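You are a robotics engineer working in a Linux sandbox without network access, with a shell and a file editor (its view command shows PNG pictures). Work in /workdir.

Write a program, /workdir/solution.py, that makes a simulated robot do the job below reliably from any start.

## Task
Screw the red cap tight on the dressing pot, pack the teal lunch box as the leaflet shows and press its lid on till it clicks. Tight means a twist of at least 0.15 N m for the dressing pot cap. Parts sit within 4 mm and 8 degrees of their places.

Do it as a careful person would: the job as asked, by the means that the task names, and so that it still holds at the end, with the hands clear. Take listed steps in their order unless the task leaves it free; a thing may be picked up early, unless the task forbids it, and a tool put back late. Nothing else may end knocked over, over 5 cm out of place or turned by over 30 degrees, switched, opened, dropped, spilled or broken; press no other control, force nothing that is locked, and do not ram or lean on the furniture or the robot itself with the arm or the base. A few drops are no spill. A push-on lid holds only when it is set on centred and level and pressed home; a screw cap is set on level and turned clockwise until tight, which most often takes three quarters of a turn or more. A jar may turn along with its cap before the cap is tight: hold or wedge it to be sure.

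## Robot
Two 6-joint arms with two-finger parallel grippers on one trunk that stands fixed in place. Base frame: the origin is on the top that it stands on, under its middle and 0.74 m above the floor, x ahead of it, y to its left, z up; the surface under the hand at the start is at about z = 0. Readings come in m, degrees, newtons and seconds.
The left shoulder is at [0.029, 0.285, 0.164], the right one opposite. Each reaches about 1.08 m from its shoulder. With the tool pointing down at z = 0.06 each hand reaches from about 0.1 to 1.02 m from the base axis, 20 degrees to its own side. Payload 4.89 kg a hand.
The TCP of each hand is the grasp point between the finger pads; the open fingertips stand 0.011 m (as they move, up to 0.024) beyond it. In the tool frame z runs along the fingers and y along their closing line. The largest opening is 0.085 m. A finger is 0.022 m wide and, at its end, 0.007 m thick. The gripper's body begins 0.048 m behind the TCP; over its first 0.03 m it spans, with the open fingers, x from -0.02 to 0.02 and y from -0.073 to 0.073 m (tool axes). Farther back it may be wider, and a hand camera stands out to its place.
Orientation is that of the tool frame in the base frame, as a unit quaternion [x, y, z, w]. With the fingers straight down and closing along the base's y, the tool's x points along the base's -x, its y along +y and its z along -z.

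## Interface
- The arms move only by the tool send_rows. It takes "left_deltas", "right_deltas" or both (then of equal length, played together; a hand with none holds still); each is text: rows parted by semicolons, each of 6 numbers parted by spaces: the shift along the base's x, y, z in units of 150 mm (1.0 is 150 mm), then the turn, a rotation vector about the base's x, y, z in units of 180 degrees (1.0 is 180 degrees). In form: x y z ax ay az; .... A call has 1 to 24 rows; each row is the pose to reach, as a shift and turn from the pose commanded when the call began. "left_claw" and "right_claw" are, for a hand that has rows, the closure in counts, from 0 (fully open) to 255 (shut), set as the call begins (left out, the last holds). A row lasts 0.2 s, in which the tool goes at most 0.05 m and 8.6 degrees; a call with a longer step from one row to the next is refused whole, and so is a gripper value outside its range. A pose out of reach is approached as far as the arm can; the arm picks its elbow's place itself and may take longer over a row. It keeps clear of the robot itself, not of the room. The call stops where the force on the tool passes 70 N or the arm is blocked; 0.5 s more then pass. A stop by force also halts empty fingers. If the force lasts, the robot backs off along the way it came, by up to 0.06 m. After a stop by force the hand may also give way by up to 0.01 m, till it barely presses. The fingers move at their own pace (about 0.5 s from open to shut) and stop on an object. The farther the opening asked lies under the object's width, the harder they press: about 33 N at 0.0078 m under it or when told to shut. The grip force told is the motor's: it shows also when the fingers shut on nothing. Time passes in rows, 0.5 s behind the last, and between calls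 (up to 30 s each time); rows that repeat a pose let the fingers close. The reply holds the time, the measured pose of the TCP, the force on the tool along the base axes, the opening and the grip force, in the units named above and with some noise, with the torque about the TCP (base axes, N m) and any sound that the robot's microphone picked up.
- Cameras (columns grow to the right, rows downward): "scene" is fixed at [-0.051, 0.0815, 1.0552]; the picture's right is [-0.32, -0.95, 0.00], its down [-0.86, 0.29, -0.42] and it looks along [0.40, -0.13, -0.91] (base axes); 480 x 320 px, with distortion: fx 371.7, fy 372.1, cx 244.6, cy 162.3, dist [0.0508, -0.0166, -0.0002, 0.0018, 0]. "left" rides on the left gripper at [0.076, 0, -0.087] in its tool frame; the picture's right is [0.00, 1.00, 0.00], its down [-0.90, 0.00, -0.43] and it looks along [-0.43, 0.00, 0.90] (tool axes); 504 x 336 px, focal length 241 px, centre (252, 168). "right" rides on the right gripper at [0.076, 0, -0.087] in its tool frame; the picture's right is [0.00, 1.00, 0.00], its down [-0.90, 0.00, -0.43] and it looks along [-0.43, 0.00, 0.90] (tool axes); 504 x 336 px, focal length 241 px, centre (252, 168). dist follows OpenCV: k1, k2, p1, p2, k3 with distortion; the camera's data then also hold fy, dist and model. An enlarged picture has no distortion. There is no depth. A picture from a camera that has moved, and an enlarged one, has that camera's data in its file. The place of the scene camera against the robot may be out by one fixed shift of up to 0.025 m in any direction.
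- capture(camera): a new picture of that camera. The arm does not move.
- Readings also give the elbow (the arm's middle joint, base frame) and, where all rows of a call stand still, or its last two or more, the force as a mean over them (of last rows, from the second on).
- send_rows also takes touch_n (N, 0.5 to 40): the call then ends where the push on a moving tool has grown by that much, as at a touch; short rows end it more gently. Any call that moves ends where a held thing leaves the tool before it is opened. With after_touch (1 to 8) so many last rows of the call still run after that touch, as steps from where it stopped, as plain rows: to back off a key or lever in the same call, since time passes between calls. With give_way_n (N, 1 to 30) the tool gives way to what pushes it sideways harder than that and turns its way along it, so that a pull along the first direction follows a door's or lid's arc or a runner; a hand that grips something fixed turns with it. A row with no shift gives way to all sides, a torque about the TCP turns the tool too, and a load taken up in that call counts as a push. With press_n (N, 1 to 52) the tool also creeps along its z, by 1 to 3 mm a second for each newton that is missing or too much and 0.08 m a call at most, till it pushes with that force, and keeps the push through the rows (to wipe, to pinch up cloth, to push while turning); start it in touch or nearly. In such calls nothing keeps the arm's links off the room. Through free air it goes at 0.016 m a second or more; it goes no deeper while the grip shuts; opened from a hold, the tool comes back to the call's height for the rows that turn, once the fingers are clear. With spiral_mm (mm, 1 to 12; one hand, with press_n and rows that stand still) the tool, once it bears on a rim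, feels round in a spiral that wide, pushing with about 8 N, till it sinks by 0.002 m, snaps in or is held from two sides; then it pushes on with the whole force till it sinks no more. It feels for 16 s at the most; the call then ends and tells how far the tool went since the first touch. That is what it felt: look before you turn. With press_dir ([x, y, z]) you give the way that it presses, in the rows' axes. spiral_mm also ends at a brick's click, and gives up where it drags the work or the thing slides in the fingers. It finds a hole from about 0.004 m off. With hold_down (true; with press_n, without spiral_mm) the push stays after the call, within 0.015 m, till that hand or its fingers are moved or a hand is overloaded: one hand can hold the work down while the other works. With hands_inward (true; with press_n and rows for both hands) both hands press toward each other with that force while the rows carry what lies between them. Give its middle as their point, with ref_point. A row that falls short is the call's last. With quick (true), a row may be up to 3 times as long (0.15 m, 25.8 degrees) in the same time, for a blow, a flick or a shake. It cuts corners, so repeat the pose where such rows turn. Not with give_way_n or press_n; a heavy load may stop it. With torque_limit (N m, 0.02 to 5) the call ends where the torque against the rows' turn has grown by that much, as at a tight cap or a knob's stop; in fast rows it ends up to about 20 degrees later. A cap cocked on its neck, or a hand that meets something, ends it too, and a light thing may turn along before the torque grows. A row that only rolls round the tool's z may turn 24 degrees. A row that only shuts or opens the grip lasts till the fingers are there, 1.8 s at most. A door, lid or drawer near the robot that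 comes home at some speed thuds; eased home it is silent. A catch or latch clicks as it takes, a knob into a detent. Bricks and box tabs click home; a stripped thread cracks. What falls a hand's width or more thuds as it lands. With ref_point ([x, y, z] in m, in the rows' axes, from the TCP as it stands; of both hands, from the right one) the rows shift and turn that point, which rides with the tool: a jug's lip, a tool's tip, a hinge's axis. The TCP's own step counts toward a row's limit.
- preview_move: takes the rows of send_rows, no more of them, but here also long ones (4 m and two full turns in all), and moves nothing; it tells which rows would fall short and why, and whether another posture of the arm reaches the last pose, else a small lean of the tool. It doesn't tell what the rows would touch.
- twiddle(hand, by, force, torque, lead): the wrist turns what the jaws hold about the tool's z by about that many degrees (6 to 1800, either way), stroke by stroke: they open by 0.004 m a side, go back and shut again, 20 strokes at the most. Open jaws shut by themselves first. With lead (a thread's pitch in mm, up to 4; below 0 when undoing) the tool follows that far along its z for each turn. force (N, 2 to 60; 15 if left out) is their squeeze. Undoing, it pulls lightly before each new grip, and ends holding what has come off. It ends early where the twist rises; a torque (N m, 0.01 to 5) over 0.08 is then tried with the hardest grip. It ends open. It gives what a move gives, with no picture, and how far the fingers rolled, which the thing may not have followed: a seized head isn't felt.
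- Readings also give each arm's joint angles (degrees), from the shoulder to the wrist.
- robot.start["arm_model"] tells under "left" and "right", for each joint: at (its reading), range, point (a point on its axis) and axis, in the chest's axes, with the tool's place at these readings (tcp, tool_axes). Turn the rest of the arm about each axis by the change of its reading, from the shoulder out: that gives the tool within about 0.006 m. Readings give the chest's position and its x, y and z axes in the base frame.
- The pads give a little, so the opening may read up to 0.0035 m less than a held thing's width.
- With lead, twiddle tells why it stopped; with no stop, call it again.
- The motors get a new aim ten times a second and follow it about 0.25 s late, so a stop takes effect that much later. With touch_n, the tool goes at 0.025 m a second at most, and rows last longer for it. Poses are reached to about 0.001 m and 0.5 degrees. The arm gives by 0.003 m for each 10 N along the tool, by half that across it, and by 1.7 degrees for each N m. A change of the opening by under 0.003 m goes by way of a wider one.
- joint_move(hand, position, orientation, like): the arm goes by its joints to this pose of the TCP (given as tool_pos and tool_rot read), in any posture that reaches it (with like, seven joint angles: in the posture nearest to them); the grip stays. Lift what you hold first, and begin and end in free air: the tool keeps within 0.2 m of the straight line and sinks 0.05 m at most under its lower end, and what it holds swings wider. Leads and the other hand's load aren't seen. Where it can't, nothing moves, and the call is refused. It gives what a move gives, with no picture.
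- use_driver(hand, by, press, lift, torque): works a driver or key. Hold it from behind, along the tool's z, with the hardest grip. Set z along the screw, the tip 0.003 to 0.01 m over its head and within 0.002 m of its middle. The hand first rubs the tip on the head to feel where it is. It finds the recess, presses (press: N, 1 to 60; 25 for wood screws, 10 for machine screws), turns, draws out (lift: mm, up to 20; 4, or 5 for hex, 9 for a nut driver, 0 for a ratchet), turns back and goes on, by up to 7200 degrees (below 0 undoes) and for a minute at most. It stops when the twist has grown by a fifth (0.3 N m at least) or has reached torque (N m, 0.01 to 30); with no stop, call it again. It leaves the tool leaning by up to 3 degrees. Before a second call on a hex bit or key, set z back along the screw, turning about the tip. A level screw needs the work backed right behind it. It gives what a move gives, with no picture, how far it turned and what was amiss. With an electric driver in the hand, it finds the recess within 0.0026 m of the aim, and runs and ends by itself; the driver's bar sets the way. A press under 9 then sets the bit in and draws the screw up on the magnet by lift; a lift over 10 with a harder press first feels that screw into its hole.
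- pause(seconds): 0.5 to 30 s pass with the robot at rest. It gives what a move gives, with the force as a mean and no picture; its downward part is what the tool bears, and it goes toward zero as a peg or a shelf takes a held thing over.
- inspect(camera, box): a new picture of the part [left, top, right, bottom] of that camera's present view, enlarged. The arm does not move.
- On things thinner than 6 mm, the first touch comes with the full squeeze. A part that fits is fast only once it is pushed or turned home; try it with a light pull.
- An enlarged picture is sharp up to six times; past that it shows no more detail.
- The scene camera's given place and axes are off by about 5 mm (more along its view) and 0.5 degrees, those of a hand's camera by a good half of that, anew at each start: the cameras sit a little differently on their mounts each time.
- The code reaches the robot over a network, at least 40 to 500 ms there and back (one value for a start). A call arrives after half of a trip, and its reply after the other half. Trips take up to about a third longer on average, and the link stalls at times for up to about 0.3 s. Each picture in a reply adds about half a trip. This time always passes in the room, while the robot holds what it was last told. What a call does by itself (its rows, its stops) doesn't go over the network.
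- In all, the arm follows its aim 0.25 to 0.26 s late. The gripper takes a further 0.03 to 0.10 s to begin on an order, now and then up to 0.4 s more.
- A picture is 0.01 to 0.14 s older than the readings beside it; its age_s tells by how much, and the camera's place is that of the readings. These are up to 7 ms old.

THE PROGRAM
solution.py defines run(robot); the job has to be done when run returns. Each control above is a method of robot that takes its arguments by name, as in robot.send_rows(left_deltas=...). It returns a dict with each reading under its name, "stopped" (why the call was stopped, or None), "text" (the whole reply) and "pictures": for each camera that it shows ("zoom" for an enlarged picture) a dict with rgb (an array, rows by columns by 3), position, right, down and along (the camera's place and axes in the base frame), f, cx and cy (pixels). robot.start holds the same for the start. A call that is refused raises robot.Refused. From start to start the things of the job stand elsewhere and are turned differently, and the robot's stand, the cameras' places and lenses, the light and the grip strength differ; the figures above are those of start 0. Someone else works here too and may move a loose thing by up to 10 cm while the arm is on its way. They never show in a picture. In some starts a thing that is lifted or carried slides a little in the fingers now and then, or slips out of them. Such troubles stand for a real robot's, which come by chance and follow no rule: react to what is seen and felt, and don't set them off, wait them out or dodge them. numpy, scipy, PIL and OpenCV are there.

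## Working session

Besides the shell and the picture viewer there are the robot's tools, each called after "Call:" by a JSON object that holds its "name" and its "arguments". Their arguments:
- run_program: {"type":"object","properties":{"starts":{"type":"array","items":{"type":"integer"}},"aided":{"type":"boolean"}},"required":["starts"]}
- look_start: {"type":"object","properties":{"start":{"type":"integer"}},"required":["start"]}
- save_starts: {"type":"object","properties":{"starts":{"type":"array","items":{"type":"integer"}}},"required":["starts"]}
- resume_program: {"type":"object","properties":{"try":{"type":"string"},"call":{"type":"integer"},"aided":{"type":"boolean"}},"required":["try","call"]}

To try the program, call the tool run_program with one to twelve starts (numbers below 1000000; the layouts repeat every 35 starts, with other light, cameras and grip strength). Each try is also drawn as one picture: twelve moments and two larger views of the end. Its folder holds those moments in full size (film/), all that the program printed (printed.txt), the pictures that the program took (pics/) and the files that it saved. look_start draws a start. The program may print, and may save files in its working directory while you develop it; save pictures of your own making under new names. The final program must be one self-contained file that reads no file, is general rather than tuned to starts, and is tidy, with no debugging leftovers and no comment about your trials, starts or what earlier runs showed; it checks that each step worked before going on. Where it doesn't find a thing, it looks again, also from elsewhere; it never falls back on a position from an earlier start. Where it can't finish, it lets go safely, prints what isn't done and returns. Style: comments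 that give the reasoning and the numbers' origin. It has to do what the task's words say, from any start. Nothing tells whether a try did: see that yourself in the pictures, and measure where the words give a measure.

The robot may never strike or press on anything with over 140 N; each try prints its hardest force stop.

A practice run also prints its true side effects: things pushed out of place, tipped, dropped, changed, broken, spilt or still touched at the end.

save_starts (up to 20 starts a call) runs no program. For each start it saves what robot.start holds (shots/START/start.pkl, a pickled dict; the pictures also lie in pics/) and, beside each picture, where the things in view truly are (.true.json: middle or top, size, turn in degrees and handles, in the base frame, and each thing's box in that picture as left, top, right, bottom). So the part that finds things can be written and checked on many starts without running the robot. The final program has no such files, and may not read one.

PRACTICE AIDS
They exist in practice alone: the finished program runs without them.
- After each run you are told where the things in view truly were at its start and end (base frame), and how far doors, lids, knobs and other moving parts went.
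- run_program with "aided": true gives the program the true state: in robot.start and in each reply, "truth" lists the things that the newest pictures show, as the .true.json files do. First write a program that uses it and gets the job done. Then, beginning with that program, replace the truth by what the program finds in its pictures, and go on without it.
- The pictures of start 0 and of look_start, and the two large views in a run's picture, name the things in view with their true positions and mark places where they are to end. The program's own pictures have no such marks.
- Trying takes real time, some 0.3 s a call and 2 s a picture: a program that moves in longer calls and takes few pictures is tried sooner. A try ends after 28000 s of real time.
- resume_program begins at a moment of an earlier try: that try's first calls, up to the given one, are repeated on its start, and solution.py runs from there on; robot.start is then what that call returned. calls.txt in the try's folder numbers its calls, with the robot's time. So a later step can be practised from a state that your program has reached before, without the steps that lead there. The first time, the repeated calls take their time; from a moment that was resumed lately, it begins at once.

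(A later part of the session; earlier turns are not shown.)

```bash
cd /workdir; cat src/50_hand.py src/60_search.py
```

```text
# ---------------------------------------------------------------------------------------------
# Moving a hand

ROW_STEP, ROW_TURN = 0.04, 7.5      # a row may go 0.05 m and 8.6 degrees; this leaves a reserve
# The robot refuses poses nearer to its own links than about this (found with preview_move).
SELF_MARGIN, MAST_MARGIN = 0.036, 0.014
ARM_MARGIN = 0.03                   # air to the other arm
WAY_MARGIN = 0.02                   # air to the things on the table while travelling


def subdivide(poses, step, angle):
    """Poses along straight legs through the given ones, at most a step and an angle apart."""
    result = []
    for start, end in zip(poses, poses[1:]):
        distance, rotation = gap(start, end)
        count = max(1, int(np.ceil(max(distance / step, rotation / angle))))
        result += [blend(start, end, (k + 1) / count) for k in range(count)]
    return np.array(result)


class Hand:
    """One arm with its gripper and camera."""

    def __init__(self, cell, side):
        self.cell, self.side = cell, side
        self.foot = ARM_FOOT * MIRROR[side]
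        self.mount = np.eye(4)      # how the camera sits differently from its stated place
        self.gains = None           # the camera's colour balance
        self.load = None            # the part in the fingers ...
        self.load_pose = None       # ... its pose in the tool frame ...
        self.grip = None            # ... and the opening that it was taken with

    def read(self, name):
        return np.array(self.cell.reading[f'{self.side}_{name}'], float)

    @property
    def pose(self):
        pose = shift(self.read('tool_pos'))
        pose[:3, :3] = Rotation.from_quat(self.read('tool_rot')).as_matrix()
        return pose

    @property
    def opening(self):
        return float(self.read('opening'))

    @property
    def other(self):
        return self.cell.hands['left' if self.side == 'right' else 'right']

    # -- room to move

    def tool_balls(self):
        balls = gripper_balls(self.opening)
        if self.load is not None:
            carried = place_balls(self.load_pose[None], self.load.balls)[0]
            balls = np.vstack([balls, carried])
        return balls

    def balls(self, poses, bare=False):
        _, _, upper, lower = solve_arm(self.side, poses)
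        tool = gripper_balls(self.opening) if bare else self.tool_balls()
        return np.concatenate([upper, lower, place_balls(poses, tool)], 1)

    def air(self, poses, opening=None, skip=(), floor=CLUTTER):
        """For each pose: the air left over against the robot and the room, and the air to the
        table and its things.  The other arm's moving links are not counted: it can give way.
        With an opening given, the hand counts as empty."""
        _, in_reach, upper, lower = solve_arm(self.side, poses)
        tool = place_balls(poses, self.tool_balls() if opening is None else gripper_balls(opening))
        outer = np.concatenate([lower, tool], 1)
        whole = np.concatenate([upper, outer], 1)
        own = np.minimum(ball_gap(outer, np.vstack([arm_foot_balls(side) for side in MIRROR])),
                         ball_gap(outer[:, 12:], upper[:, :13]))
        near = np.minimum(ball_gap(whole, MAST), ball_gap(tool, lower[:, :8]) - 0.01)
        body = np.min([own - SELF_MARGIN, near - MAST_MARGIN, self.cell.table.wall_gap(whole)], 0)
        return np.where(in_reach, body, -1.0), self.cell.table.thing_gap(outer, skip, floor)

    def describe(self, pose):
        """A pose as (bearing from the arm's foot, distance from it, height, yaw, lean x, lean y).
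        Blending these swings the hand round its foot and keeps what it holds as level as it is."""
        offset = pose[:3, 3] - self.foot
        upright = pose @ turn(Y * 180)
        yaw = np.degrees(np.arctan2(upright[1, 0] - upright[0, 1], upright[0, 0] + upright[1, 1]))
        lean = turn_between(np.eye(4), turn(-Z * yaw) @ upright)
        return np.array([np.degrees(np.arctan2(offset[1], offset[0])), np.hypot(*offset[:2]),
                         offset[2], yaw, lean[0], lean[1]])

    def compose(self, values):
        bearing, distance, height, yaw = values[:4]
        point = self.foot + [distance * np.cos(np.radians(bearing)), distance * np.sin(np.radians(bearing)), height]
        return shift(point) @ turn(Z * yaw) @ turn([values[4], values[5], 0]) @ turn(Y * 180)

    def routes(self, goal):
        """Ways to the goal that are clear of everything but the other arm, the plainest first."""
        start = self.pose
        first, last = self.describe(start), self.describe(goal)
        # Of the two ways round, the tool has to turn the one that keeps the last joint in range.
        joints = solve_arm(self.side, np.array([start, goal]))[0]
        expected = MIRROR[self.side][1] * ((joints[1, 0] - joints[0, 0]) - (joints[1, 5] - joints[0, 5]))
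        last[3] += 360 * np.round((first[3] + expected - last[3]) / 360)
        body, things = self.air(np.array([start, goal]))
        least_body, least_things = min(0, body.min()) - 0.002, min(WAY_MARGIN, things.min()) - 0.002

        def changed(values, distance=None, height=None):
            values = values.copy()
            values[1] = values[1] if distance is None else distance
            values[2] = values[2] if height is None else max(values[2], height)
            return values

        for height, distance in itertools.product((None, 0.16, 0.22, 0.30, 0.40), (None, 0.42, 0.32, 0.52)):
            stops = [first, changed(first, None, height)]
            if distance is not None:
                swung = changed(last, distance, height)
                swung[3:] = first[3:] + [last[0] - first[0], 0, 0]
                stops += [changed(first, distance, height), (swung + changed(last, distance, height)) / 2,
                          changed(last, distance, height)]
            stops += [changed(last, None, height), last]
            way = []
            for a, b in zip(stops, stops[1:]):
                coarse = np.array([self.compose(a + (b - a) * s) for s in np.linspace(0, 1, 9)])
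                steps = np.array([gap(p, q) for p, q in zip(coarse, coarse[1:])]) / [ROW_STEP, ROW_TURN]
                count = int(np.ceil(8 * steps.max() - 1e-3))
                way += [self.compose(a + (b - a) * (k + 1) / count) for k in range(count)]
            way = np.array(way or [goal])
            body, things = self.air(way)
            if body.min() >= least_body and things.min() >= least_things:
                yield way

    def clear_of(self, balls):
        return ball_gap(self.balls(self.pose[None]), balls.reshape(-1, 4))[0] > ARM_MARGIN

    def give_way(self, wanted):
        """Leave the room that the given balls fill.  Returns whether that could be done."""
        wanted = wanted.reshape(-1, 4)
        if self.clear_of(wanted):
            return True
        inward = MIRROR[self.side][1]
        parks = np.array([self.compose([bearing * inward, distance, height, (bearing - 20) * inward, 0, 0])
                          for bearing in range(-60, 121, 20) for distance in (0.28, 0.4)
                          for height in (0.25, 0.4, 0.6)])
        body, things = self.air(parks)
        air = np.array([ball_gap(balls[None], wanted)[0] for balls in self.balls(parks)])
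        cost = np.array([gap(self.pose, park)[0] for park in parks]) - 4 * np.minimum(air, 0.12)
        other = self.other.balls(self.other.pose[None])
        now = ball_gap(self.balls(self.pose[None]), other)[0]
        for k in np.argsort(cost):
            if body[k] > 0 and things[k] > WAY_MARGIN and air[k] > ARM_MARGIN:
                for way in self.routes(parks[k]):
                    if ball_gap(self.balls(way), other).min() > min(ARM_MARGIN, now) - 0.002:
                        self.follow(way)
                        return True
        return False

    # -- motion

    def send(self, rows, closure=None, **options):
        """One call of send_rows through the given poses.  The rows count from the commanded pose,
        which differs from the read one by a nearly steady 1 to 3 mm; counting them from the read
        pose cancels that."""
        start = self.pose
        text = ';'.join(' '.join(f'{v:.5f}' for v in np.append((row[:3, 3] - start[:3, 3]) / 0.15,
                                                             turn_between(start, row) / 180))
                        for row in rows)
        if closure is not None:
            options[f'{self.side}_claw'] = int(closure)
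        try:
            self.cell.reading = self.cell.robot.send_rows(**{f'{self.side}_deltas': text}, **options)
        except self.cell.robot.Refused as refusal:
            raise Trouble(f'a move was refused: {refusal}') from None
        for hand in (self, self.other):
            if hand.load and hand.opening < hand.grip / 2:
                raise Trouble(f'the {hand.let_go().name} slipped out of the fingers')
        return self.cell.reading['stopped']

    def take(self, part, pose):
        """Note that the fingers hold the part that lay at a pose; they have centred it."""
        self.load, self.load_pose = part, inverse(self.pose) @ pose
        self.load_pose[1, 3] -= apply(self.load_pose, part.middle)[1]
        self.cell.table.poses.pop(part, None)

    def let_go(self):
        """Note that the load is no longer held.  Returns it."""
        part, self.load = self.load, None
        self.cell.table.poses[part] = self.pose @ self.load_pose
        return part

    def follow(self, way, step=ROW_STEP, angle=ROW_TURN):
        """Move through free air along the given poses, and check that the hand got there."""
        rows = subdivide([self.pose] + list(way), step * 1.1, angle * 1.1)
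        for piece in np.array_split(rows, int(np.ceil(len(rows) / 21))):   # under half a turn a call
            stopped = self.send(piece)
            if stopped or gap(self.pose, piece[-1])[0] > 0.01:
                raise NoWay(f'the {self.side} hand did not get through: {stopped or "it fell short"}')

    def go(self, goal, then=(), other_stays=False):
        """Travel to a pose.  The other arm first clears the way, and the poses that follow it."""
        for way in itertools.islice(self.routes(goal), 20 if other_stays else 4):
            wanted = self.balls(np.array(list(way[::-2]) + list(then)))
            if self.other.clear_of(wanted) if other_stays else self.other.give_way(wanted):
                return self.follow(way)
        raise NoWay(f'there is no clear way for the {self.side} hand')

    def settle(self, goal):
        """Take out the last millimetre by short moves, which the arm makes truly."""
        for _ in range(3):
            distance, angle = gap(self.pose, goal)
            if distance < 0.0003 and angle < 0.2:
                break
            self.follow([goal])

    def feel(self, goal, force=4):
        """Move straight to a pose, gently.  Returns whether a touch ended the move."""
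        return self.send(subdivide([self.pose, goal], max(0.004, gap(self.pose, goal)[0] / 23), 2), touch_n=force) is not None

    def ease(self, force):
        """End a push.  It has left the arm's aim 0.3 mm deeper for each newton than the tool is."""
        self.send([self.pose @ shift(-Z * 0.0003 * force)])

    def raised(self, pose):
        """The pose, lifted if need be so that the hand and its load are clear above the clutter."""
        balls = place_balls(pose[None], self.tool_balls())[0]
        return shift(Z * max(0, CLUTTER + WAY_MARGIN + 0.002 - (balls[:, 2] - balls[:, 3]).min())) @ pose

    def withdraw(self):
        """Get up out of the clutter; empty fingers first go back along their own line."""
        if gap(self.pose, self.raised(self.pose))[0] > 0.003:
            back = self.pose if self.load else self.pose @ shift(-Z * 0.035)
            self.follow([back, self.raised(back)], step=0.02)

    def set_opening(self, opening):
        self.send([self.pose], closure=np.clip(round(255 * (1 - opening / FULL_OPENING)), 0, 255))

    def grasp(self, width):
        """Shut the fingers and check that they hold something of the given width."""
        self.set_opening(0)
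        self.grip = self.opening
        if not max(width - 0.005, width / 2) < self.grip < width + 0.004:
            raise Trouble(f'the fingers shut to {self.grip * 1000:.0f} mm instead of {width * 1000:.0f} mm')

    # -- pictures

    def picture(self, points=None):
        """A new picture of this hand's camera, enlarged round the given points if there are any."""
        if points is not None:
            pixels = View(self).project(points)
            low, high = pixels.min(0), pixels.max(0)
            # The enlargement keeps the 3:2 shape, and shows nothing more beyond six times.
            half = max(1.1 * (high - low)[0] / 2 + 6, 1.5 * (1.1 * (high - low)[1] / 2 + 6), 42)
            if half < 230:
                half = np.array([half, half / 1.5])
                middle = np.clip((low + high) / 2, half, PICTURE_SIZE - half)
                box = [int(round(v)) for v in np.append(middle - half, middle + half)]
                return View(self, self.cell.robot.inspect(camera=self.side, box=box)['pictures']['zoom'])
        return View(self, self.cell.robot.capture(camera=self.side)['pictures'][self.side])

    def viewpoints(self, point, distance, skip=()):
        """Clear poses from which the camera sees the point above the fingers, with the direction
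        from the point to the camera for each."""
        poses = []
        for yaw, lean in itertools.product(range(0, 360, 20), (13, 0, -15, -30)):
            pose = pointing_down([0, 0, 0], yaw, lean)
            pose[:3, 3] = point - apply(pose, CAMERA[:3, 3] + distance * SIGHT)
            poses.append(pose)
        poses = np.array(poses)
        body, things = self.air(poses)
        cameras = (poses @ CAMERA)[:, :3, 3]
        sight = chain(point + (cameras - point) * 0.1, point + (cameras - point) * 0.7, 0.02, 8)
        fixed = np.vstack([MAST, arm_foot_balls('left'), arm_foot_balls('right')])
        free = np.minimum(ball_gap(sight, solve_arm(self.side, poses)[2]), ball_gap(sight, fixed))
        good = (body > 0.005) & (things > WAY_MARGIN) & (free > 0)
        hidden = self.cell.table.thing_gap(sight, skip, -1) < 0
        if (good & ~hidden).sum() >= 6:
            good &= ~hidden
        return poses[good], unit(cameras - point)[good]

    def effort(self, pose):
        """About how many rows the way to a pose takes."""
        joints = solve_arm(self.side, np.array([self.pose, pose]))[0]
        return max(gap(self.pose, pose)[0] / ROW_STEP, np.abs(joints[1] - joints[0]).max() / ROW_TURN)

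    def look_from(self, pose, point):
        """Go to a viewpoint, with the other arm out of the line of sight too."""
        self.go(pose)
        self.other.give_way(chain(point, (pose @ CAMERA)[:3, 3], 0.03, 8))


# ---------------------------------------------------------------------------------------------
# Finding things

GOOD_FIT = 0.55     # a true fit finds 0.6 to 1 of the edges in sight, a false one under half
LOOSE_PARTS = (LID, ICE, SALAD, FORK, CHICKPEAS, POT, CAP)


class Cell:
    """The robot, and what it knows of its table."""

    def __init__(self, robot):
        self.robot, self.reading = robot, robot.start
        self.table = Table()
        self.hands = {side: Hand(self, side) for side in MIRROR}
        self.setbacks = 0
        self.dice = np.random.default_rng(0)

    def whim(self, count=None):
        """Noise for the costs of choices.  It grows with each setback, so that a step is not
        tried in the same way again."""
        return self.dice.normal(0, 1e-6 + 2.0 * min(self.setbacks, 3), count)

    def look_at(self, point, distance, wish, skip=(), hands=None):
        """Bring an empty hand's camera to a distance from a point, and return that hand.
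        wish gives the cost of a tool pose and its direction from the point."""
        options = []
        for hand in hands or [hand for hand in self.hands.values() if not hand.load]:
            for pose, direction in zip(*hand.viewpoints(point, distance, skip)):
                cost = hand.effort(pose) + 60 * np.linalg.norm(point - hand.foot) + wish(pose, direction)
                options.append((cost + self.whim(), hand, pose))
        for _, hand, pose in sorted(options, key=lambda option: option[0])[:8]:
            try:
                hand.look_from(pose, point)
                return hand
            except NoWay:
                continue
        raise Trouble('no camera can get a view of the place')

    def explore(self):
        """Map the table, calibrate the cameras on the box and measure every part."""
        # The hands begin over the leaflet, whose top is 0.27 m high.
        for hand in self.hands.values():
            hand.follow([shift(Z * max(0, 0.36 - hand.pose[2, 3])) @ hand.pose])
        views = []
        for point, yaw, lean in (([0.32, -0.24, 0.38], 0, 22), ([0.30, -0.30, 0.33], 100, 5)):
            for side, hand in self.hands.items():
                hand.go(pointing_down(point * MIRROR[side] + Z * 0.02 * self.setbacks, yaw * MIRROR[side][1], lean))
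            views += [hand.picture() for hand in self.hands.values()]

        def note(part, pose):
            for known in [self.table.poses] + [view.things for view in views if part not in BOARDS]:
                known[part] = pose

        note(LEAFLET, spot(LEAFLET, views, ([0.5, 0], [0.1, 0.25]), np.arange(-6, 7, 2))[0][1] @ turn(Y * LEAFLET_LEAN))
        for board, side in zip(BOARDS, ('right', 'left')):
            note(board, spot(board, views, ([0.33, -0.3 * MIRROR[side][1]], [0.2, 0.25]), np.arange(-15, 16, 3))[0][1]
                 @ shift(-Z * board.base))
        for part in LOOSE_PARTS + (BOX,):
            note(part, spot(part, views)[0][1])
        for hand in self.hands.values():
            self.calibrate(hand)
        for part in LOOSE_PARTS:
            self.locate(part)

    def calibrate(self, hand):
        """Find how the hand's camera sits, from pictures of the box that differ in yaw, distance
        and slant: the box stands flat on the table, and must come out the same in all of them."""
        box, views = self.table.poses[BOX], []
        for distance, slant in ((0.34, 0), (0.26, 0), (0.30, 28), (0.28, 0)):
            def wish(pose, direction):
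                return (2 * abs(angle_between(direction, Z) - slant)
                        + sum(0.6 * max(0, 75 - gap(view.stated, pose @ CAMERA)[1]) for view in views))

            self.look_at(apply(box, Z * BOX.size[2]), distance, wish, (BOX,), [hand])
            if not views:
                box = spot(BOX, [hand.picture()], (box[:2, 3], [0.13, 0.13]))[0][1]
            views.append(hand.picture(BOX.around(box, 0.012)))
        fits = []
        for yaw in (0, 180):        # only the long divider tells the box's two ends apart
            hand.mount = np.eye(4)
            fits.append((Fit(BOX, views, box @ turn(Z * yaw), ON_THE_TABLE, hand=hand), hand.mount))
        fit, hand.mount = max(fits, key=lambda pair: pair[0].share)
        if fit.share < 0.65 or fit.shares.min() < 0.45:
            hand.mount = np.eye(4)
            raise Trouble('the pictures of the box do not agree')
        self.table.poses[BOX] = fit.pose

    def overview(self):
        """New pictures that cover the whole table."""
        def wish(_, direction):
            return 0.5 * angle_between(direction, Z) + 6 * self.dice.normal()

        middle = self.table.leaflet_foot[1]
        return [self.look_at(np.array([x, y, 0]), 0.42, wish).picture()
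                for x, y in ((0.35, middle - 0.35), (0.1, -0.2), (0.35, middle), (0.1, 0.2), (0.35, middle + 0.35))]

    def examine(self, part, point):
        """Measure a part near a point from two sides.  Returns the fit, or None if it is not there."""
        views, points = [], []

        def wish(_, direction):
            return (0.4 * abs(angle_between(direction, Z) - 22)
                    + sum(2 * max(0, 32 - angle_between(direction, view.camera[:3, 3] - point)) for view in views))

        for reach in (0.13, 0.05):      # someone may have moved it by 0.1 m
            hand = self.look_at(point, 0.18 + 0.8 * part.radius, wish, (part,))
            wide = hand.picture()
            score, pose = spot(part, [wide], (point[:2], [reach, reach]))[0]
            if score < 0.15:
                return None
            point = apply(pose, Z * part.pattern_height)
            if part.topples:
                point = blot_middle(wide, part, point)
                pose[:2, 3] = point[:2]
            views.append(hand.picture(part.around(pose, 0.008)))
            points.append(point)
        middle = meeting_point(views, points) + part.middle - Z * part.pattern_height
        return best_fit(part, views, middle, yaw_of(pose))

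    def locate(self, part):
        """Measure where a part lies now: near where it was last seen, or else anywhere on the table."""
        for search in range(3):
            if search == 0 and part in self.table.poses:
                leads = [self.table.poses[part]]
            else:
                leads = [pose for score, pose in spot(part, self.overview()) if score > 0.2]
            for pose in leads:
                for _ in range(2):
                    point = apply(pose, part.middle)
                    fit = self.examine(part, np.append(point[:2], min(point[2], CLUTTER)))
                    if fit is None:
                        break
                    if fit.share > GOOD_FIT and fit.shares.min() > 0.4 and fit.doubt[:3].max() < 0.003:
                        self.table.poses[part] = fit.pose
                        return fit.pose
                    pose = fit.pose if fit.share > 0.3 else pose
        raise Trouble(f'the {part.name} is nowhere to be seen')

    def look_into_box(self, parts):
        """Measure the box and parts that should sit in it.  Returns the fit of each."""
        box, views = self.table.poses[BOX], []
        point = apply(box, np.mean([PLACES[part] + part.middle for part in parts], 0))

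        def wish(_, direction):
            return (abs(angle_between(direction, Z) - 13)
                    + sum(2 * max(0, 22 - angle_between(direction, view.camera[:3, 3] - point)) for view in views))

        for _ in range(2):
            views.append(self.look_at(point, 0.27, wish, (BOX, *PLACES)).picture(BOX.around(box)))
        if LID not in parts:
            fit = Fit(BOX, views, box, ON_THE_TABLE)
            if fit.share < GOOD_FIT:
                raise Trouble('the box is not where it was')
            self.table.move_box(fit.pose)
        return [Fit(part, views, self.table.place_of(part), FREE, FAR_REACH[2:]) for part in parts]
```

```bash
cd /workdir; cat src/70_handle.py src/80_cap.py
```

```text
# ---------------------------------------------------------------------------------------------
# Taking things up and setting them down

PAD = 0.008         # the pads bear on a thing about this far behind the fingertips
STEEPEST = 52       # the tool leans no more than this near the table

# pose: the part's, as one of its look-alike turns.  grasp: the tool's pose in that frame.
Plan = namedtuple('Plan', 'cost hand part pose grasp width opening goal', defaults=[None])


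def pinch_pose(yaw, width, tips, slide=0.0, lean=0.0):
    """The tool's pose in a part's frame; leaning, it keeps the finger's lower corner at the tips' height."""
    height = tips + PAD * abs(np.cos(np.radians(lean))) + 0.011 * abs(np.sin(np.radians(lean)))
    return (turn(Z * yaw) @ pointing_down([slide, 0, height], 0, lean)) @ shift(Z * (PAD - fingertip(width)))


def above(tool, opening):
    """Tool poses drawn back along their own line till the empty hand is above the clutter."""
    balls = place_balls(tool, gripper_balls(opening))
    rise = np.maximum(CLUTTER + WAY_MARGIN + 0.002 - (balls[..., 2] - balls[..., 3]).min(1), 0.04)
    tool = tool.copy()
    tool[:, :3, 3] -= tool[:, :3, 2] * (rise / np.maximum(-tool[:, 2, 2], 0.5))[:, None]
    return tool


def find_grasps(cell, part, square):
    """The clear ways to take a part where it lies, the best first.  A square grasp is the one
    straight from its top that it is packed by."""
    pose = cell.table.poses[part]
    if not part.turns and tilt_of(pose) > 3:
        level = apply(inverse(pose), pose[:3, 3] + np.cross(Z, pose[:3, 2]))
        pose = pose @ turn(Z * np.degrees(np.arctan2(-level[0], level[1])))
    poses = [pose @ turn(Z * angle) for angle in range(0, 360, 360 // part.turns if part.turns else 15)]
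    plans = []
    for rank, (yaw, width, tips, slides) in enumerate(part.pinches[:1] if square else part.pinches):
        options = [(0.06 * abs(lean) + 150 * abs(slide) + rank, pose, pinch_pose(yaw + back, width, tips, slide, lean))
                   for pose in poses for back in ((0, 180) if part.turns == 1 else (0,)) for slide in slides
                   for lean in ([0] if square else range(-180, 180, 15))]
        tools = np.array([pose @ grasp for _, pose, grasp in options])
        # Fingers that close up or down a slope would push the part over before they meet it.
        steep = (-tools[:, 2, 2] > np.cos(np.radians(STEEPEST))) & (np.abs(tools[:, 2, 1]) < 0.42)
        options, tools = list(itertools.compress(options, steep)), tools[steep]
        for hand, play in itertools.product(cell.hands.values(), (0.024, 0.014, 0.008) if options else ()):
            opening = min(width + play, FULL_OPENING)
            high = above(tools, opening)
            checks = [hand.air(tools, width, (part,), 0), hand.air(tools, opening, (part,), 0),
                      hand.air(shift(Z * 0.085) @ tools, width, (part,), 0)]
            checks += [hand.air(tools + (high - tools) * share, opening, (part,), 0) for share in (0.25, 0.5, 1)]
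            body, things = np.min(checks, 0)
            costs = (cell.whim(len(tools)) - 120 * play - 100 * np.minimum(body, 0.03) - 400 * np.minimum(things, 0.006)
                     + 8 * np.linalg.norm(tools[:, :3, 3] - hand.foot, axis=1) + 6 * np.abs(tools[:, 2, 1]))
            plans += [Plan(options[k][0] + costs[k], hand, part, *options[k][1:], width, opening)
                      for k in np.flatnonzero((body > 0) & (things > 0.0005))]
    return sorted(plans, key=lambda plan: plan.cost)


def choose_goal(hand, grasp, goals, costs, release=None):
    """Of some poses for a part, the cheapest that the hand can bring it to: (cost, pose), or None.
    release: (part, opening), if the opened fingers are to be checked against the things there."""
    tools = goals @ grasp
    order = np.flatnonzero(-tools[:, 2, 2] > np.cos(np.radians(STEEPEST)))
    order = order[np.argsort(costs[order])[:300]]
    if not len(order):
        return None
    tools, (part, opening) = tools[order], release or (None, 0.05)
    (body, things), high = hand.air(tools, opening, (part,), 0), hand.air(above(tools, opening), opening)
    body = np.min([body, high[0], hand.air(shift(Z * 0.085) @ tools, opening)[0]], 0)
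    good = (body > 0.002) & (high[1] > 0.01) & ((things > 0.0005) | (release is None))
    totals = np.where(good, costs[order] - 100 * np.minimum(body, 0.03), np.inf)
    return (totals.min(), goals[order[totals.argmin()]]) if good.any() else None


def choose_free_place(cell, hand, part, grasp, opening, rest, near, places):
    """A free place close to a point for a part held by a grasp; places keeps the lists made so far."""
    if hand not in places:
        goals, costs = cell.table.free_places(part, hand, turn(rest))
        places[hand] = goals, costs + 12 * np.linalg.norm(goals[:, :3, 3] - near, axis=1) + cell.whim(len(goals)) / 3
    return choose_goal(hand, grasp, *places[hand], (part, opening))


def ways_to_rest(part):
    """Upright; failing that on its side, from where the next move can stand it up."""
    return [0 * Z] + [rest for rest in part.topples if abs(rest).max() == 90]


def best_plan(plans, goal_for):
    """The cheapest of the first few grasps that have a goal, or None."""
    found = []
    for plan in plans[:400]:
        if goal := goal_for(plan):
            found.append(plan._replace(cost=plan.cost + goal[0], goal=goal[1]))
        if len(found) == 10:
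            break
    return min(found, key=lambda plan: plan.cost, default=None)


def pick(cell, plan):
    """Take a part up, after a last look from right above it."""
    hand, part = plan.hand, plan.part
    hand.set_opening(plan.opening)
    hand.go(above((plan.pose @ plan.grasp)[None], plan.opening)[0], then=[plan.pose @ plan.grasp])
    fit = Fit(part, [hand.picture(part.around(plan.pose, 0.012))], plan.pose, LAST_LOOK, FAR_REACH[2:])
    if fit.share < 0.5 or gap(fit.pose, plan.pose)[0] > 0.005:
        raise Trouble(f'the {part.name} has moved')
    tool = fit.pose @ plan.grasp
    hand.settle(above(tool[None], plan.opening)[0])
    if hand.feel(tool, 5) and gap(hand.pose, tool)[0] > 0.003:
        raise Trouble(f'the fingers met something on their way to the {part.name}')
    hand.grasp(plan.width)
    hand.take(part, fit.pose)
    hand.withdraw()


def measure_load(hand, views=()):
    """Measure how the part lies in the fingers: it may have slid or swung about the pads."""
    part, guess = hand.load, hand.pose @ hand.load_pose
    views = [hand.picture(part.around(guess, 0.012)), *views]
    pads = hand.pose @ shift(Z * (fingertip(hand.opening) - PAD))
    best = Fit(part, views, guess, IN_THE_FINGERS, FAR_REACH[2:], pads)
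    for swing in (0, -15, 15, -30, 30):
        if best.share < 0.75:
            fit = Fit(part, views, pads @ turn(Y * swing) @ inverse(pads) @ guess, 2 * IN_THE_FINGERS, FAR_REACH, pads)
            best = fit if fit.share > best.share + 0.05 else best
    if best.share < 0.5:
        raise Trouble(f'the {part.name} does not lie in the fingers as it should')
    hand.load_pose = inverse(hand.pose) @ best.pose


def squared(load_pose):
    """The pose of a round part in the fingers, turned about its axis to face as its pinch does."""
    closing = load_pose[1, :3]
    return load_pose @ turn(Z * np.degrees(np.arctan2(-closing[0], closing[1])))


def release(hand, play):
    """Open the fingers by a little, and leave."""
    hand.set_opening(hand.opening + play)
    hand.let_go()
    hand.withdraw()


def set_down(hand, goal):
    """Lower the load from above a free place until it touches, and let go."""
    tool = goal @ inverse(hand.load_pose)
    hand.settle(hand.raised(tool))
    hand.feel(shift(-Z * 0.012) @ tool)
    release(hand, 0.014)


def set_aside(cell, hand):
    """Put what the hand holds on a free place nearby."""
    part = hand.load
    hand.withdraw()
    try:
        measure_load(hand)
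    except Trouble:
        pass        # the touch will still find the table
    for rest in ways_to_rest(part):
        if goal := choose_free_place(cell, hand, part, inverse(hand.load_pose), hand.opening + 0.014, rest, hand.pose[:3, 3], {}):
            hand.go(hand.raised(goal[1] @ inverse(hand.load_pose)))
            return set_down(hand, goal[1])
    raise Trouble(f'there is no free place for the {part.name}')


def relocate(cell, part, near):
    """Move a part that has toppled, or that no hand can take squarely, to a flat and roomy place."""
    grasps = find_grasps(cell, part, square=False)
    for rest in ways_to_rest(part):
        places = {}
        plan = best_plan(grasps, lambda plan: choose_free_place(
            cell, plan.hand, part, plan.grasp, plan.width + 0.014, rest, near, places))
        if plan:
            pick(cell, plan)
            plan.hand.go(plan.hand.raised(plan.goal @ plan.grasp))
            measure_load(plan.hand)
            set_down(plan.hand, plan.goal)
            return cell.locate(part)
    raise Trouble(f'no hand can take the {part.name} where it lies')


def fetch(cell, part, goal_for, near):
    """Take a part squarely, by a grasp that has a goal; move it first if there is none."""
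    for _ in range(4):
        if plan := best_plan(find_grasps(cell, part, square=True), goal_for):
            pick(cell, plan)
            return plan
        relocate(cell, part, near)
    raise Trouble(f'the {part.name} cannot be taken squarely')


# ---------------------------------------------------------------------------------------------
# The cap

THREAD_START = 0.051    # height of the cap's lower edge where it sits on the first thread
PITCH = 0.003
RUN_DOWN = 540          # degrees; the 4 mm down to the seat take 480
WAITING = 0.09          # how far back the holding hand waits
TIGHT = 0.30            # N m: twice what is asked, and well above the sensor's noise of 0.03


def turned_about(axis, tool, angle):
    """A tool pose turned anticlockwise about the z axis of another pose."""
    return axis @ turn(Z * angle) @ inverse(axis) @ tool


def cap_grasp(pot, yaw=0):
    return pot @ turn(Z * yaw) @ pinch_pose(*CAPPED_POT.pinches[0][:3])


def find_stroke(hand, pot):
    """The longest clear clockwise stroke over the standing pot: (first yaw, degrees), or None."""
    yaws = np.arange(0, 360, 10)
    tools = np.array([cap_grasp(shift(pot[:3, 3]), yaw) for yaw in yaws])
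    body, things = hand.air(tools, 0.06, (POT, CAP), 0)
    air = np.min([body, things - 0.003, hand.air(shift(Z * 0.06) @ tools, 0.06)[0]], 0)
    for steps in range(16, 7, -2):
        least = np.min([np.roll(air, k) for k in range(-1, steps + 2)], 0)
        if least.max() > 0:
            return yaws[least.argmax()], 10 * steps
    return None


def stand_pot(cell):
    """Get the pot to stand flat where a hand can turn over it.  Returns that hand and its stroke."""
    for _ in range(4):
        pot = cell.table.poses[POT]
        for hand in sorted(cell.hands.values(), key=lambda hand: np.linalg.norm(hand.foot - pot[:3, 3])):
            if tilt_of(pot) < 2.5 and pot[2, 3] < 2 * BOARD_TOP and (stroke := find_stroke(hand, pot)):
                return hand, stroke
        relocate(cell, POT, pot[:3, 3])
    raise Trouble('the pot does not come to stand where it can be capped')


def screw_cap_on(cell):
    """Set the cap on the standing pot and run it down.  Ends with the capped pot in a hand."""
    cell.locate(POT)
    hand, (yaw, stroke) = stand_pot(cell)
    pot = shift(cell.table.poses[POT][:3, 3]) @ turn(Z * yaw)
    cell.locate(CAP)
    fetch(cell, CAP, lambda plan: plan.hand is hand and (0, pot), pot[:3, 3])
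    for _ in range(3):
        hand.go(pot @ shift(Z * 0.105) @ inverse(hand.load_pose), then=[cap_grasp(pot, -a) for a in range(0, stroke + 1, 40)])
        measure_load(hand)
        fit = Fit(POT, [hand.picture(POT.around(pot, 0.012))], pot, LAST_LOOK, FAR_REACH[2:])
        if fit.share < 0.5:
            raise Trouble('the pot has moved')
        pot = cell.table.poses[POT] = shift(fit.pose[:3, 3]) @ turn(Z * yaw)
        hand.load_pose = squared(hand.load_pose)
        seated = pot @ shift(Z * THREAD_START) @ inverse(hand.load_pose)
        hand.settle(shift(Z * 0.02) @ seated)
        hand.feel(shift(-Z * 0.004) @ seated)
        if hand.pose[2, 3] < seated[2, 3] + 0.003:      # on the rim it would be 5 mm higher
            break
        hand.follow([shift(Z * 0.03) @ hand.pose])
    else:
        raise Trouble('the cap does not go over the neck')

    # Pressed on the table, the pot stays put against the light friction of the thread.
    hand.load = None
    del cell.table.poses[POT]
    cell.table.poses[CAPPED_POT] = pot
    for done in range(0, RUN_DOWN, stroke):
        if done:
            hand.set_opening(0.056)
            hand.follow([shift(Z * max(0, THREAD_START - CAP_SEAT - PITCH * done / 360)) @ cap_grasp(pot)])
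            hand.grasp(CAP.size[0])
        rows = [turned_about(pot, hand.pose, -angle) for angle in np.linspace(0, min(stroke, RUN_DOWN - done), 22)]
        hand.send([hand.pose] * 2 + rows, press_n=12)
        hand.ease(12)
    hand.set_opening(0.056)
    hand.follow([cap_grasp(pot, -stroke / 2)])
    hand.grasp(CAP.size[0])
    hand.take(CAPPED_POT, pot)
    hand.withdraw()
    return hand


def side_grasp(pot, lean):
    """The tool's pose for holding the pot's body from the side, well under the cap."""
    return pot @ pointing_down([0, 0, 0.016], 0 if lean > 0 else 180, lean) @ shift(Z * (0.012 - fingertip(POT.size[0])))


def bring_hands_together(cell, hand):
    """Hold the pot that hangs in the hand up in the air, with the other hand open and level before
    it, on the side that faces away from this hand's camera.  Returns that hand's lean."""
    x, y, _ = cell.table.leaflet_foot
    options = [(shift([px, py, height]) @ turn(Z * yaw), lean)
               for px in x - np.array([0.06, 0.12, 0.18]) for py in y + np.arange(-0.3, 0.31, 0.1)
               for height, lean in ((0.125, -90), (0.16, -90), (0.19, 90)) for yaw in range(0, 360, 20)]
    pots = np.array([pot for pot, _ in options])
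    tops = np.array([pots @ turn(Z * angle) @ inverse(hand.load_pose) for angle in (0, 30, -30)])
    sides = np.array([[side_grasp(*option) @ shift(-Z * back) for option in options] for back in (WAITING, 0)])
    body, things = np.min([hand.air(top) for top in tops] + [hand.other.air(side, 0.07) for side in sides], 0)
    over_box = block_gap(np.insert(pots[:, None, :3, 3] * [1, 1, 0], 3, 0, axis=2), cell.table.poses[BOX], BOX.size / 2)
    costs = (cell.whim(len(pots)) + 40 * pots[:, 2, 3] - 100 * np.minimum(body, 0.04) - 30 * np.minimum(over_box, 0.1)
             + 5 * np.linalg.norm(pots[:, :3, 3] - hand.pose[:3, 3], axis=1))

    def roomy(k):
        arms = [np.concatenate(solve_arm(h.side, poses[:, k])[2:], 1) for h, poses in ((hand, tops), (hand.other, sides))]
        return body[k] > 0.005 and things[k] > WAY_MARGIN and ball_gap(arms[0], arms[1].reshape(-1, 4)).min() > 0.06

    hand.other.set_opening(0.07)
    for k in itertools.islice(filter(roomy, np.argsort(costs)), 6):
        with suppress(NoWay):
            hand.other.go(sides[0, k])
            hand.go(tops[0, k], other_stays=True)
            return options[k][1]
    raise Trouble('the hands find no room to meet')


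def tighten_cap(cell, hand):
    """Twist the cap tight while the other hand holds the pot; on the table the pot would turn along."""
    holder = hand.other
    hand.load_pose = squared(hand.load_pose)
    lean = bring_hands_together(cell, hand)
    with suppress(Trouble):     # in full sun the pot is burnt out to white; the open fingers have play
        measure_load(hand, [holder.picture(CAPPED_POT.around(hand.pose @ hand.load_pose, 0.015))])
    pot = hand.pose @ squared(hand.load_pose)
    hold = side_grasp(pot, lean)
    hand.follow([turned_about(pot, hand.pose, 30)])
    start = hand.pose
    try:
        holder.settle(hold @ shift(-Z * 0.05))
        if holder.feel(hold):
            raise Trouble('the holding hand did not get round the pot')
        holder.settle(hold)
        holder.grasp(POT.size[0])
        for _ in range(14):
            if hand.send([turned_about(pot, hand.pose, -2.5 * (k + 1)) for k in range(24)], torque_limit=TIGHT):
                break
            hand.set_opening(0.056)
            hand.follow([start])
            hand.grasp(CAP.size[0])
        else:
            raise Trouble('the cap does not come tight')
        cell.robot.pause(seconds=0.5)
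    finally:
        if hand.load and holder.opening < 0.02:     # the thread had not taken, and only the cap came up
            hand.load, hand.load_pose = CAP, hand.load_pose @ shift(Z * CAP_SEAT)
        holder.set_opening(0.07)
        holder.follow([hold @ shift(-Z * WAITING)], step=0.02)
    set_aside(cell, hand)


def cap_pot(cell):
    if CAPPED_POT in cell.table.poses:
        cell.locate(CAPPED_POT)
        hand = fetch(cell, CAPPED_POT, lambda plan: (0, None), cell.table.poses[CAPPED_POT][:3, 3]).hand
    else:
        hand = screw_cap_on(cell)
    tighten_cap(cell, hand)
```

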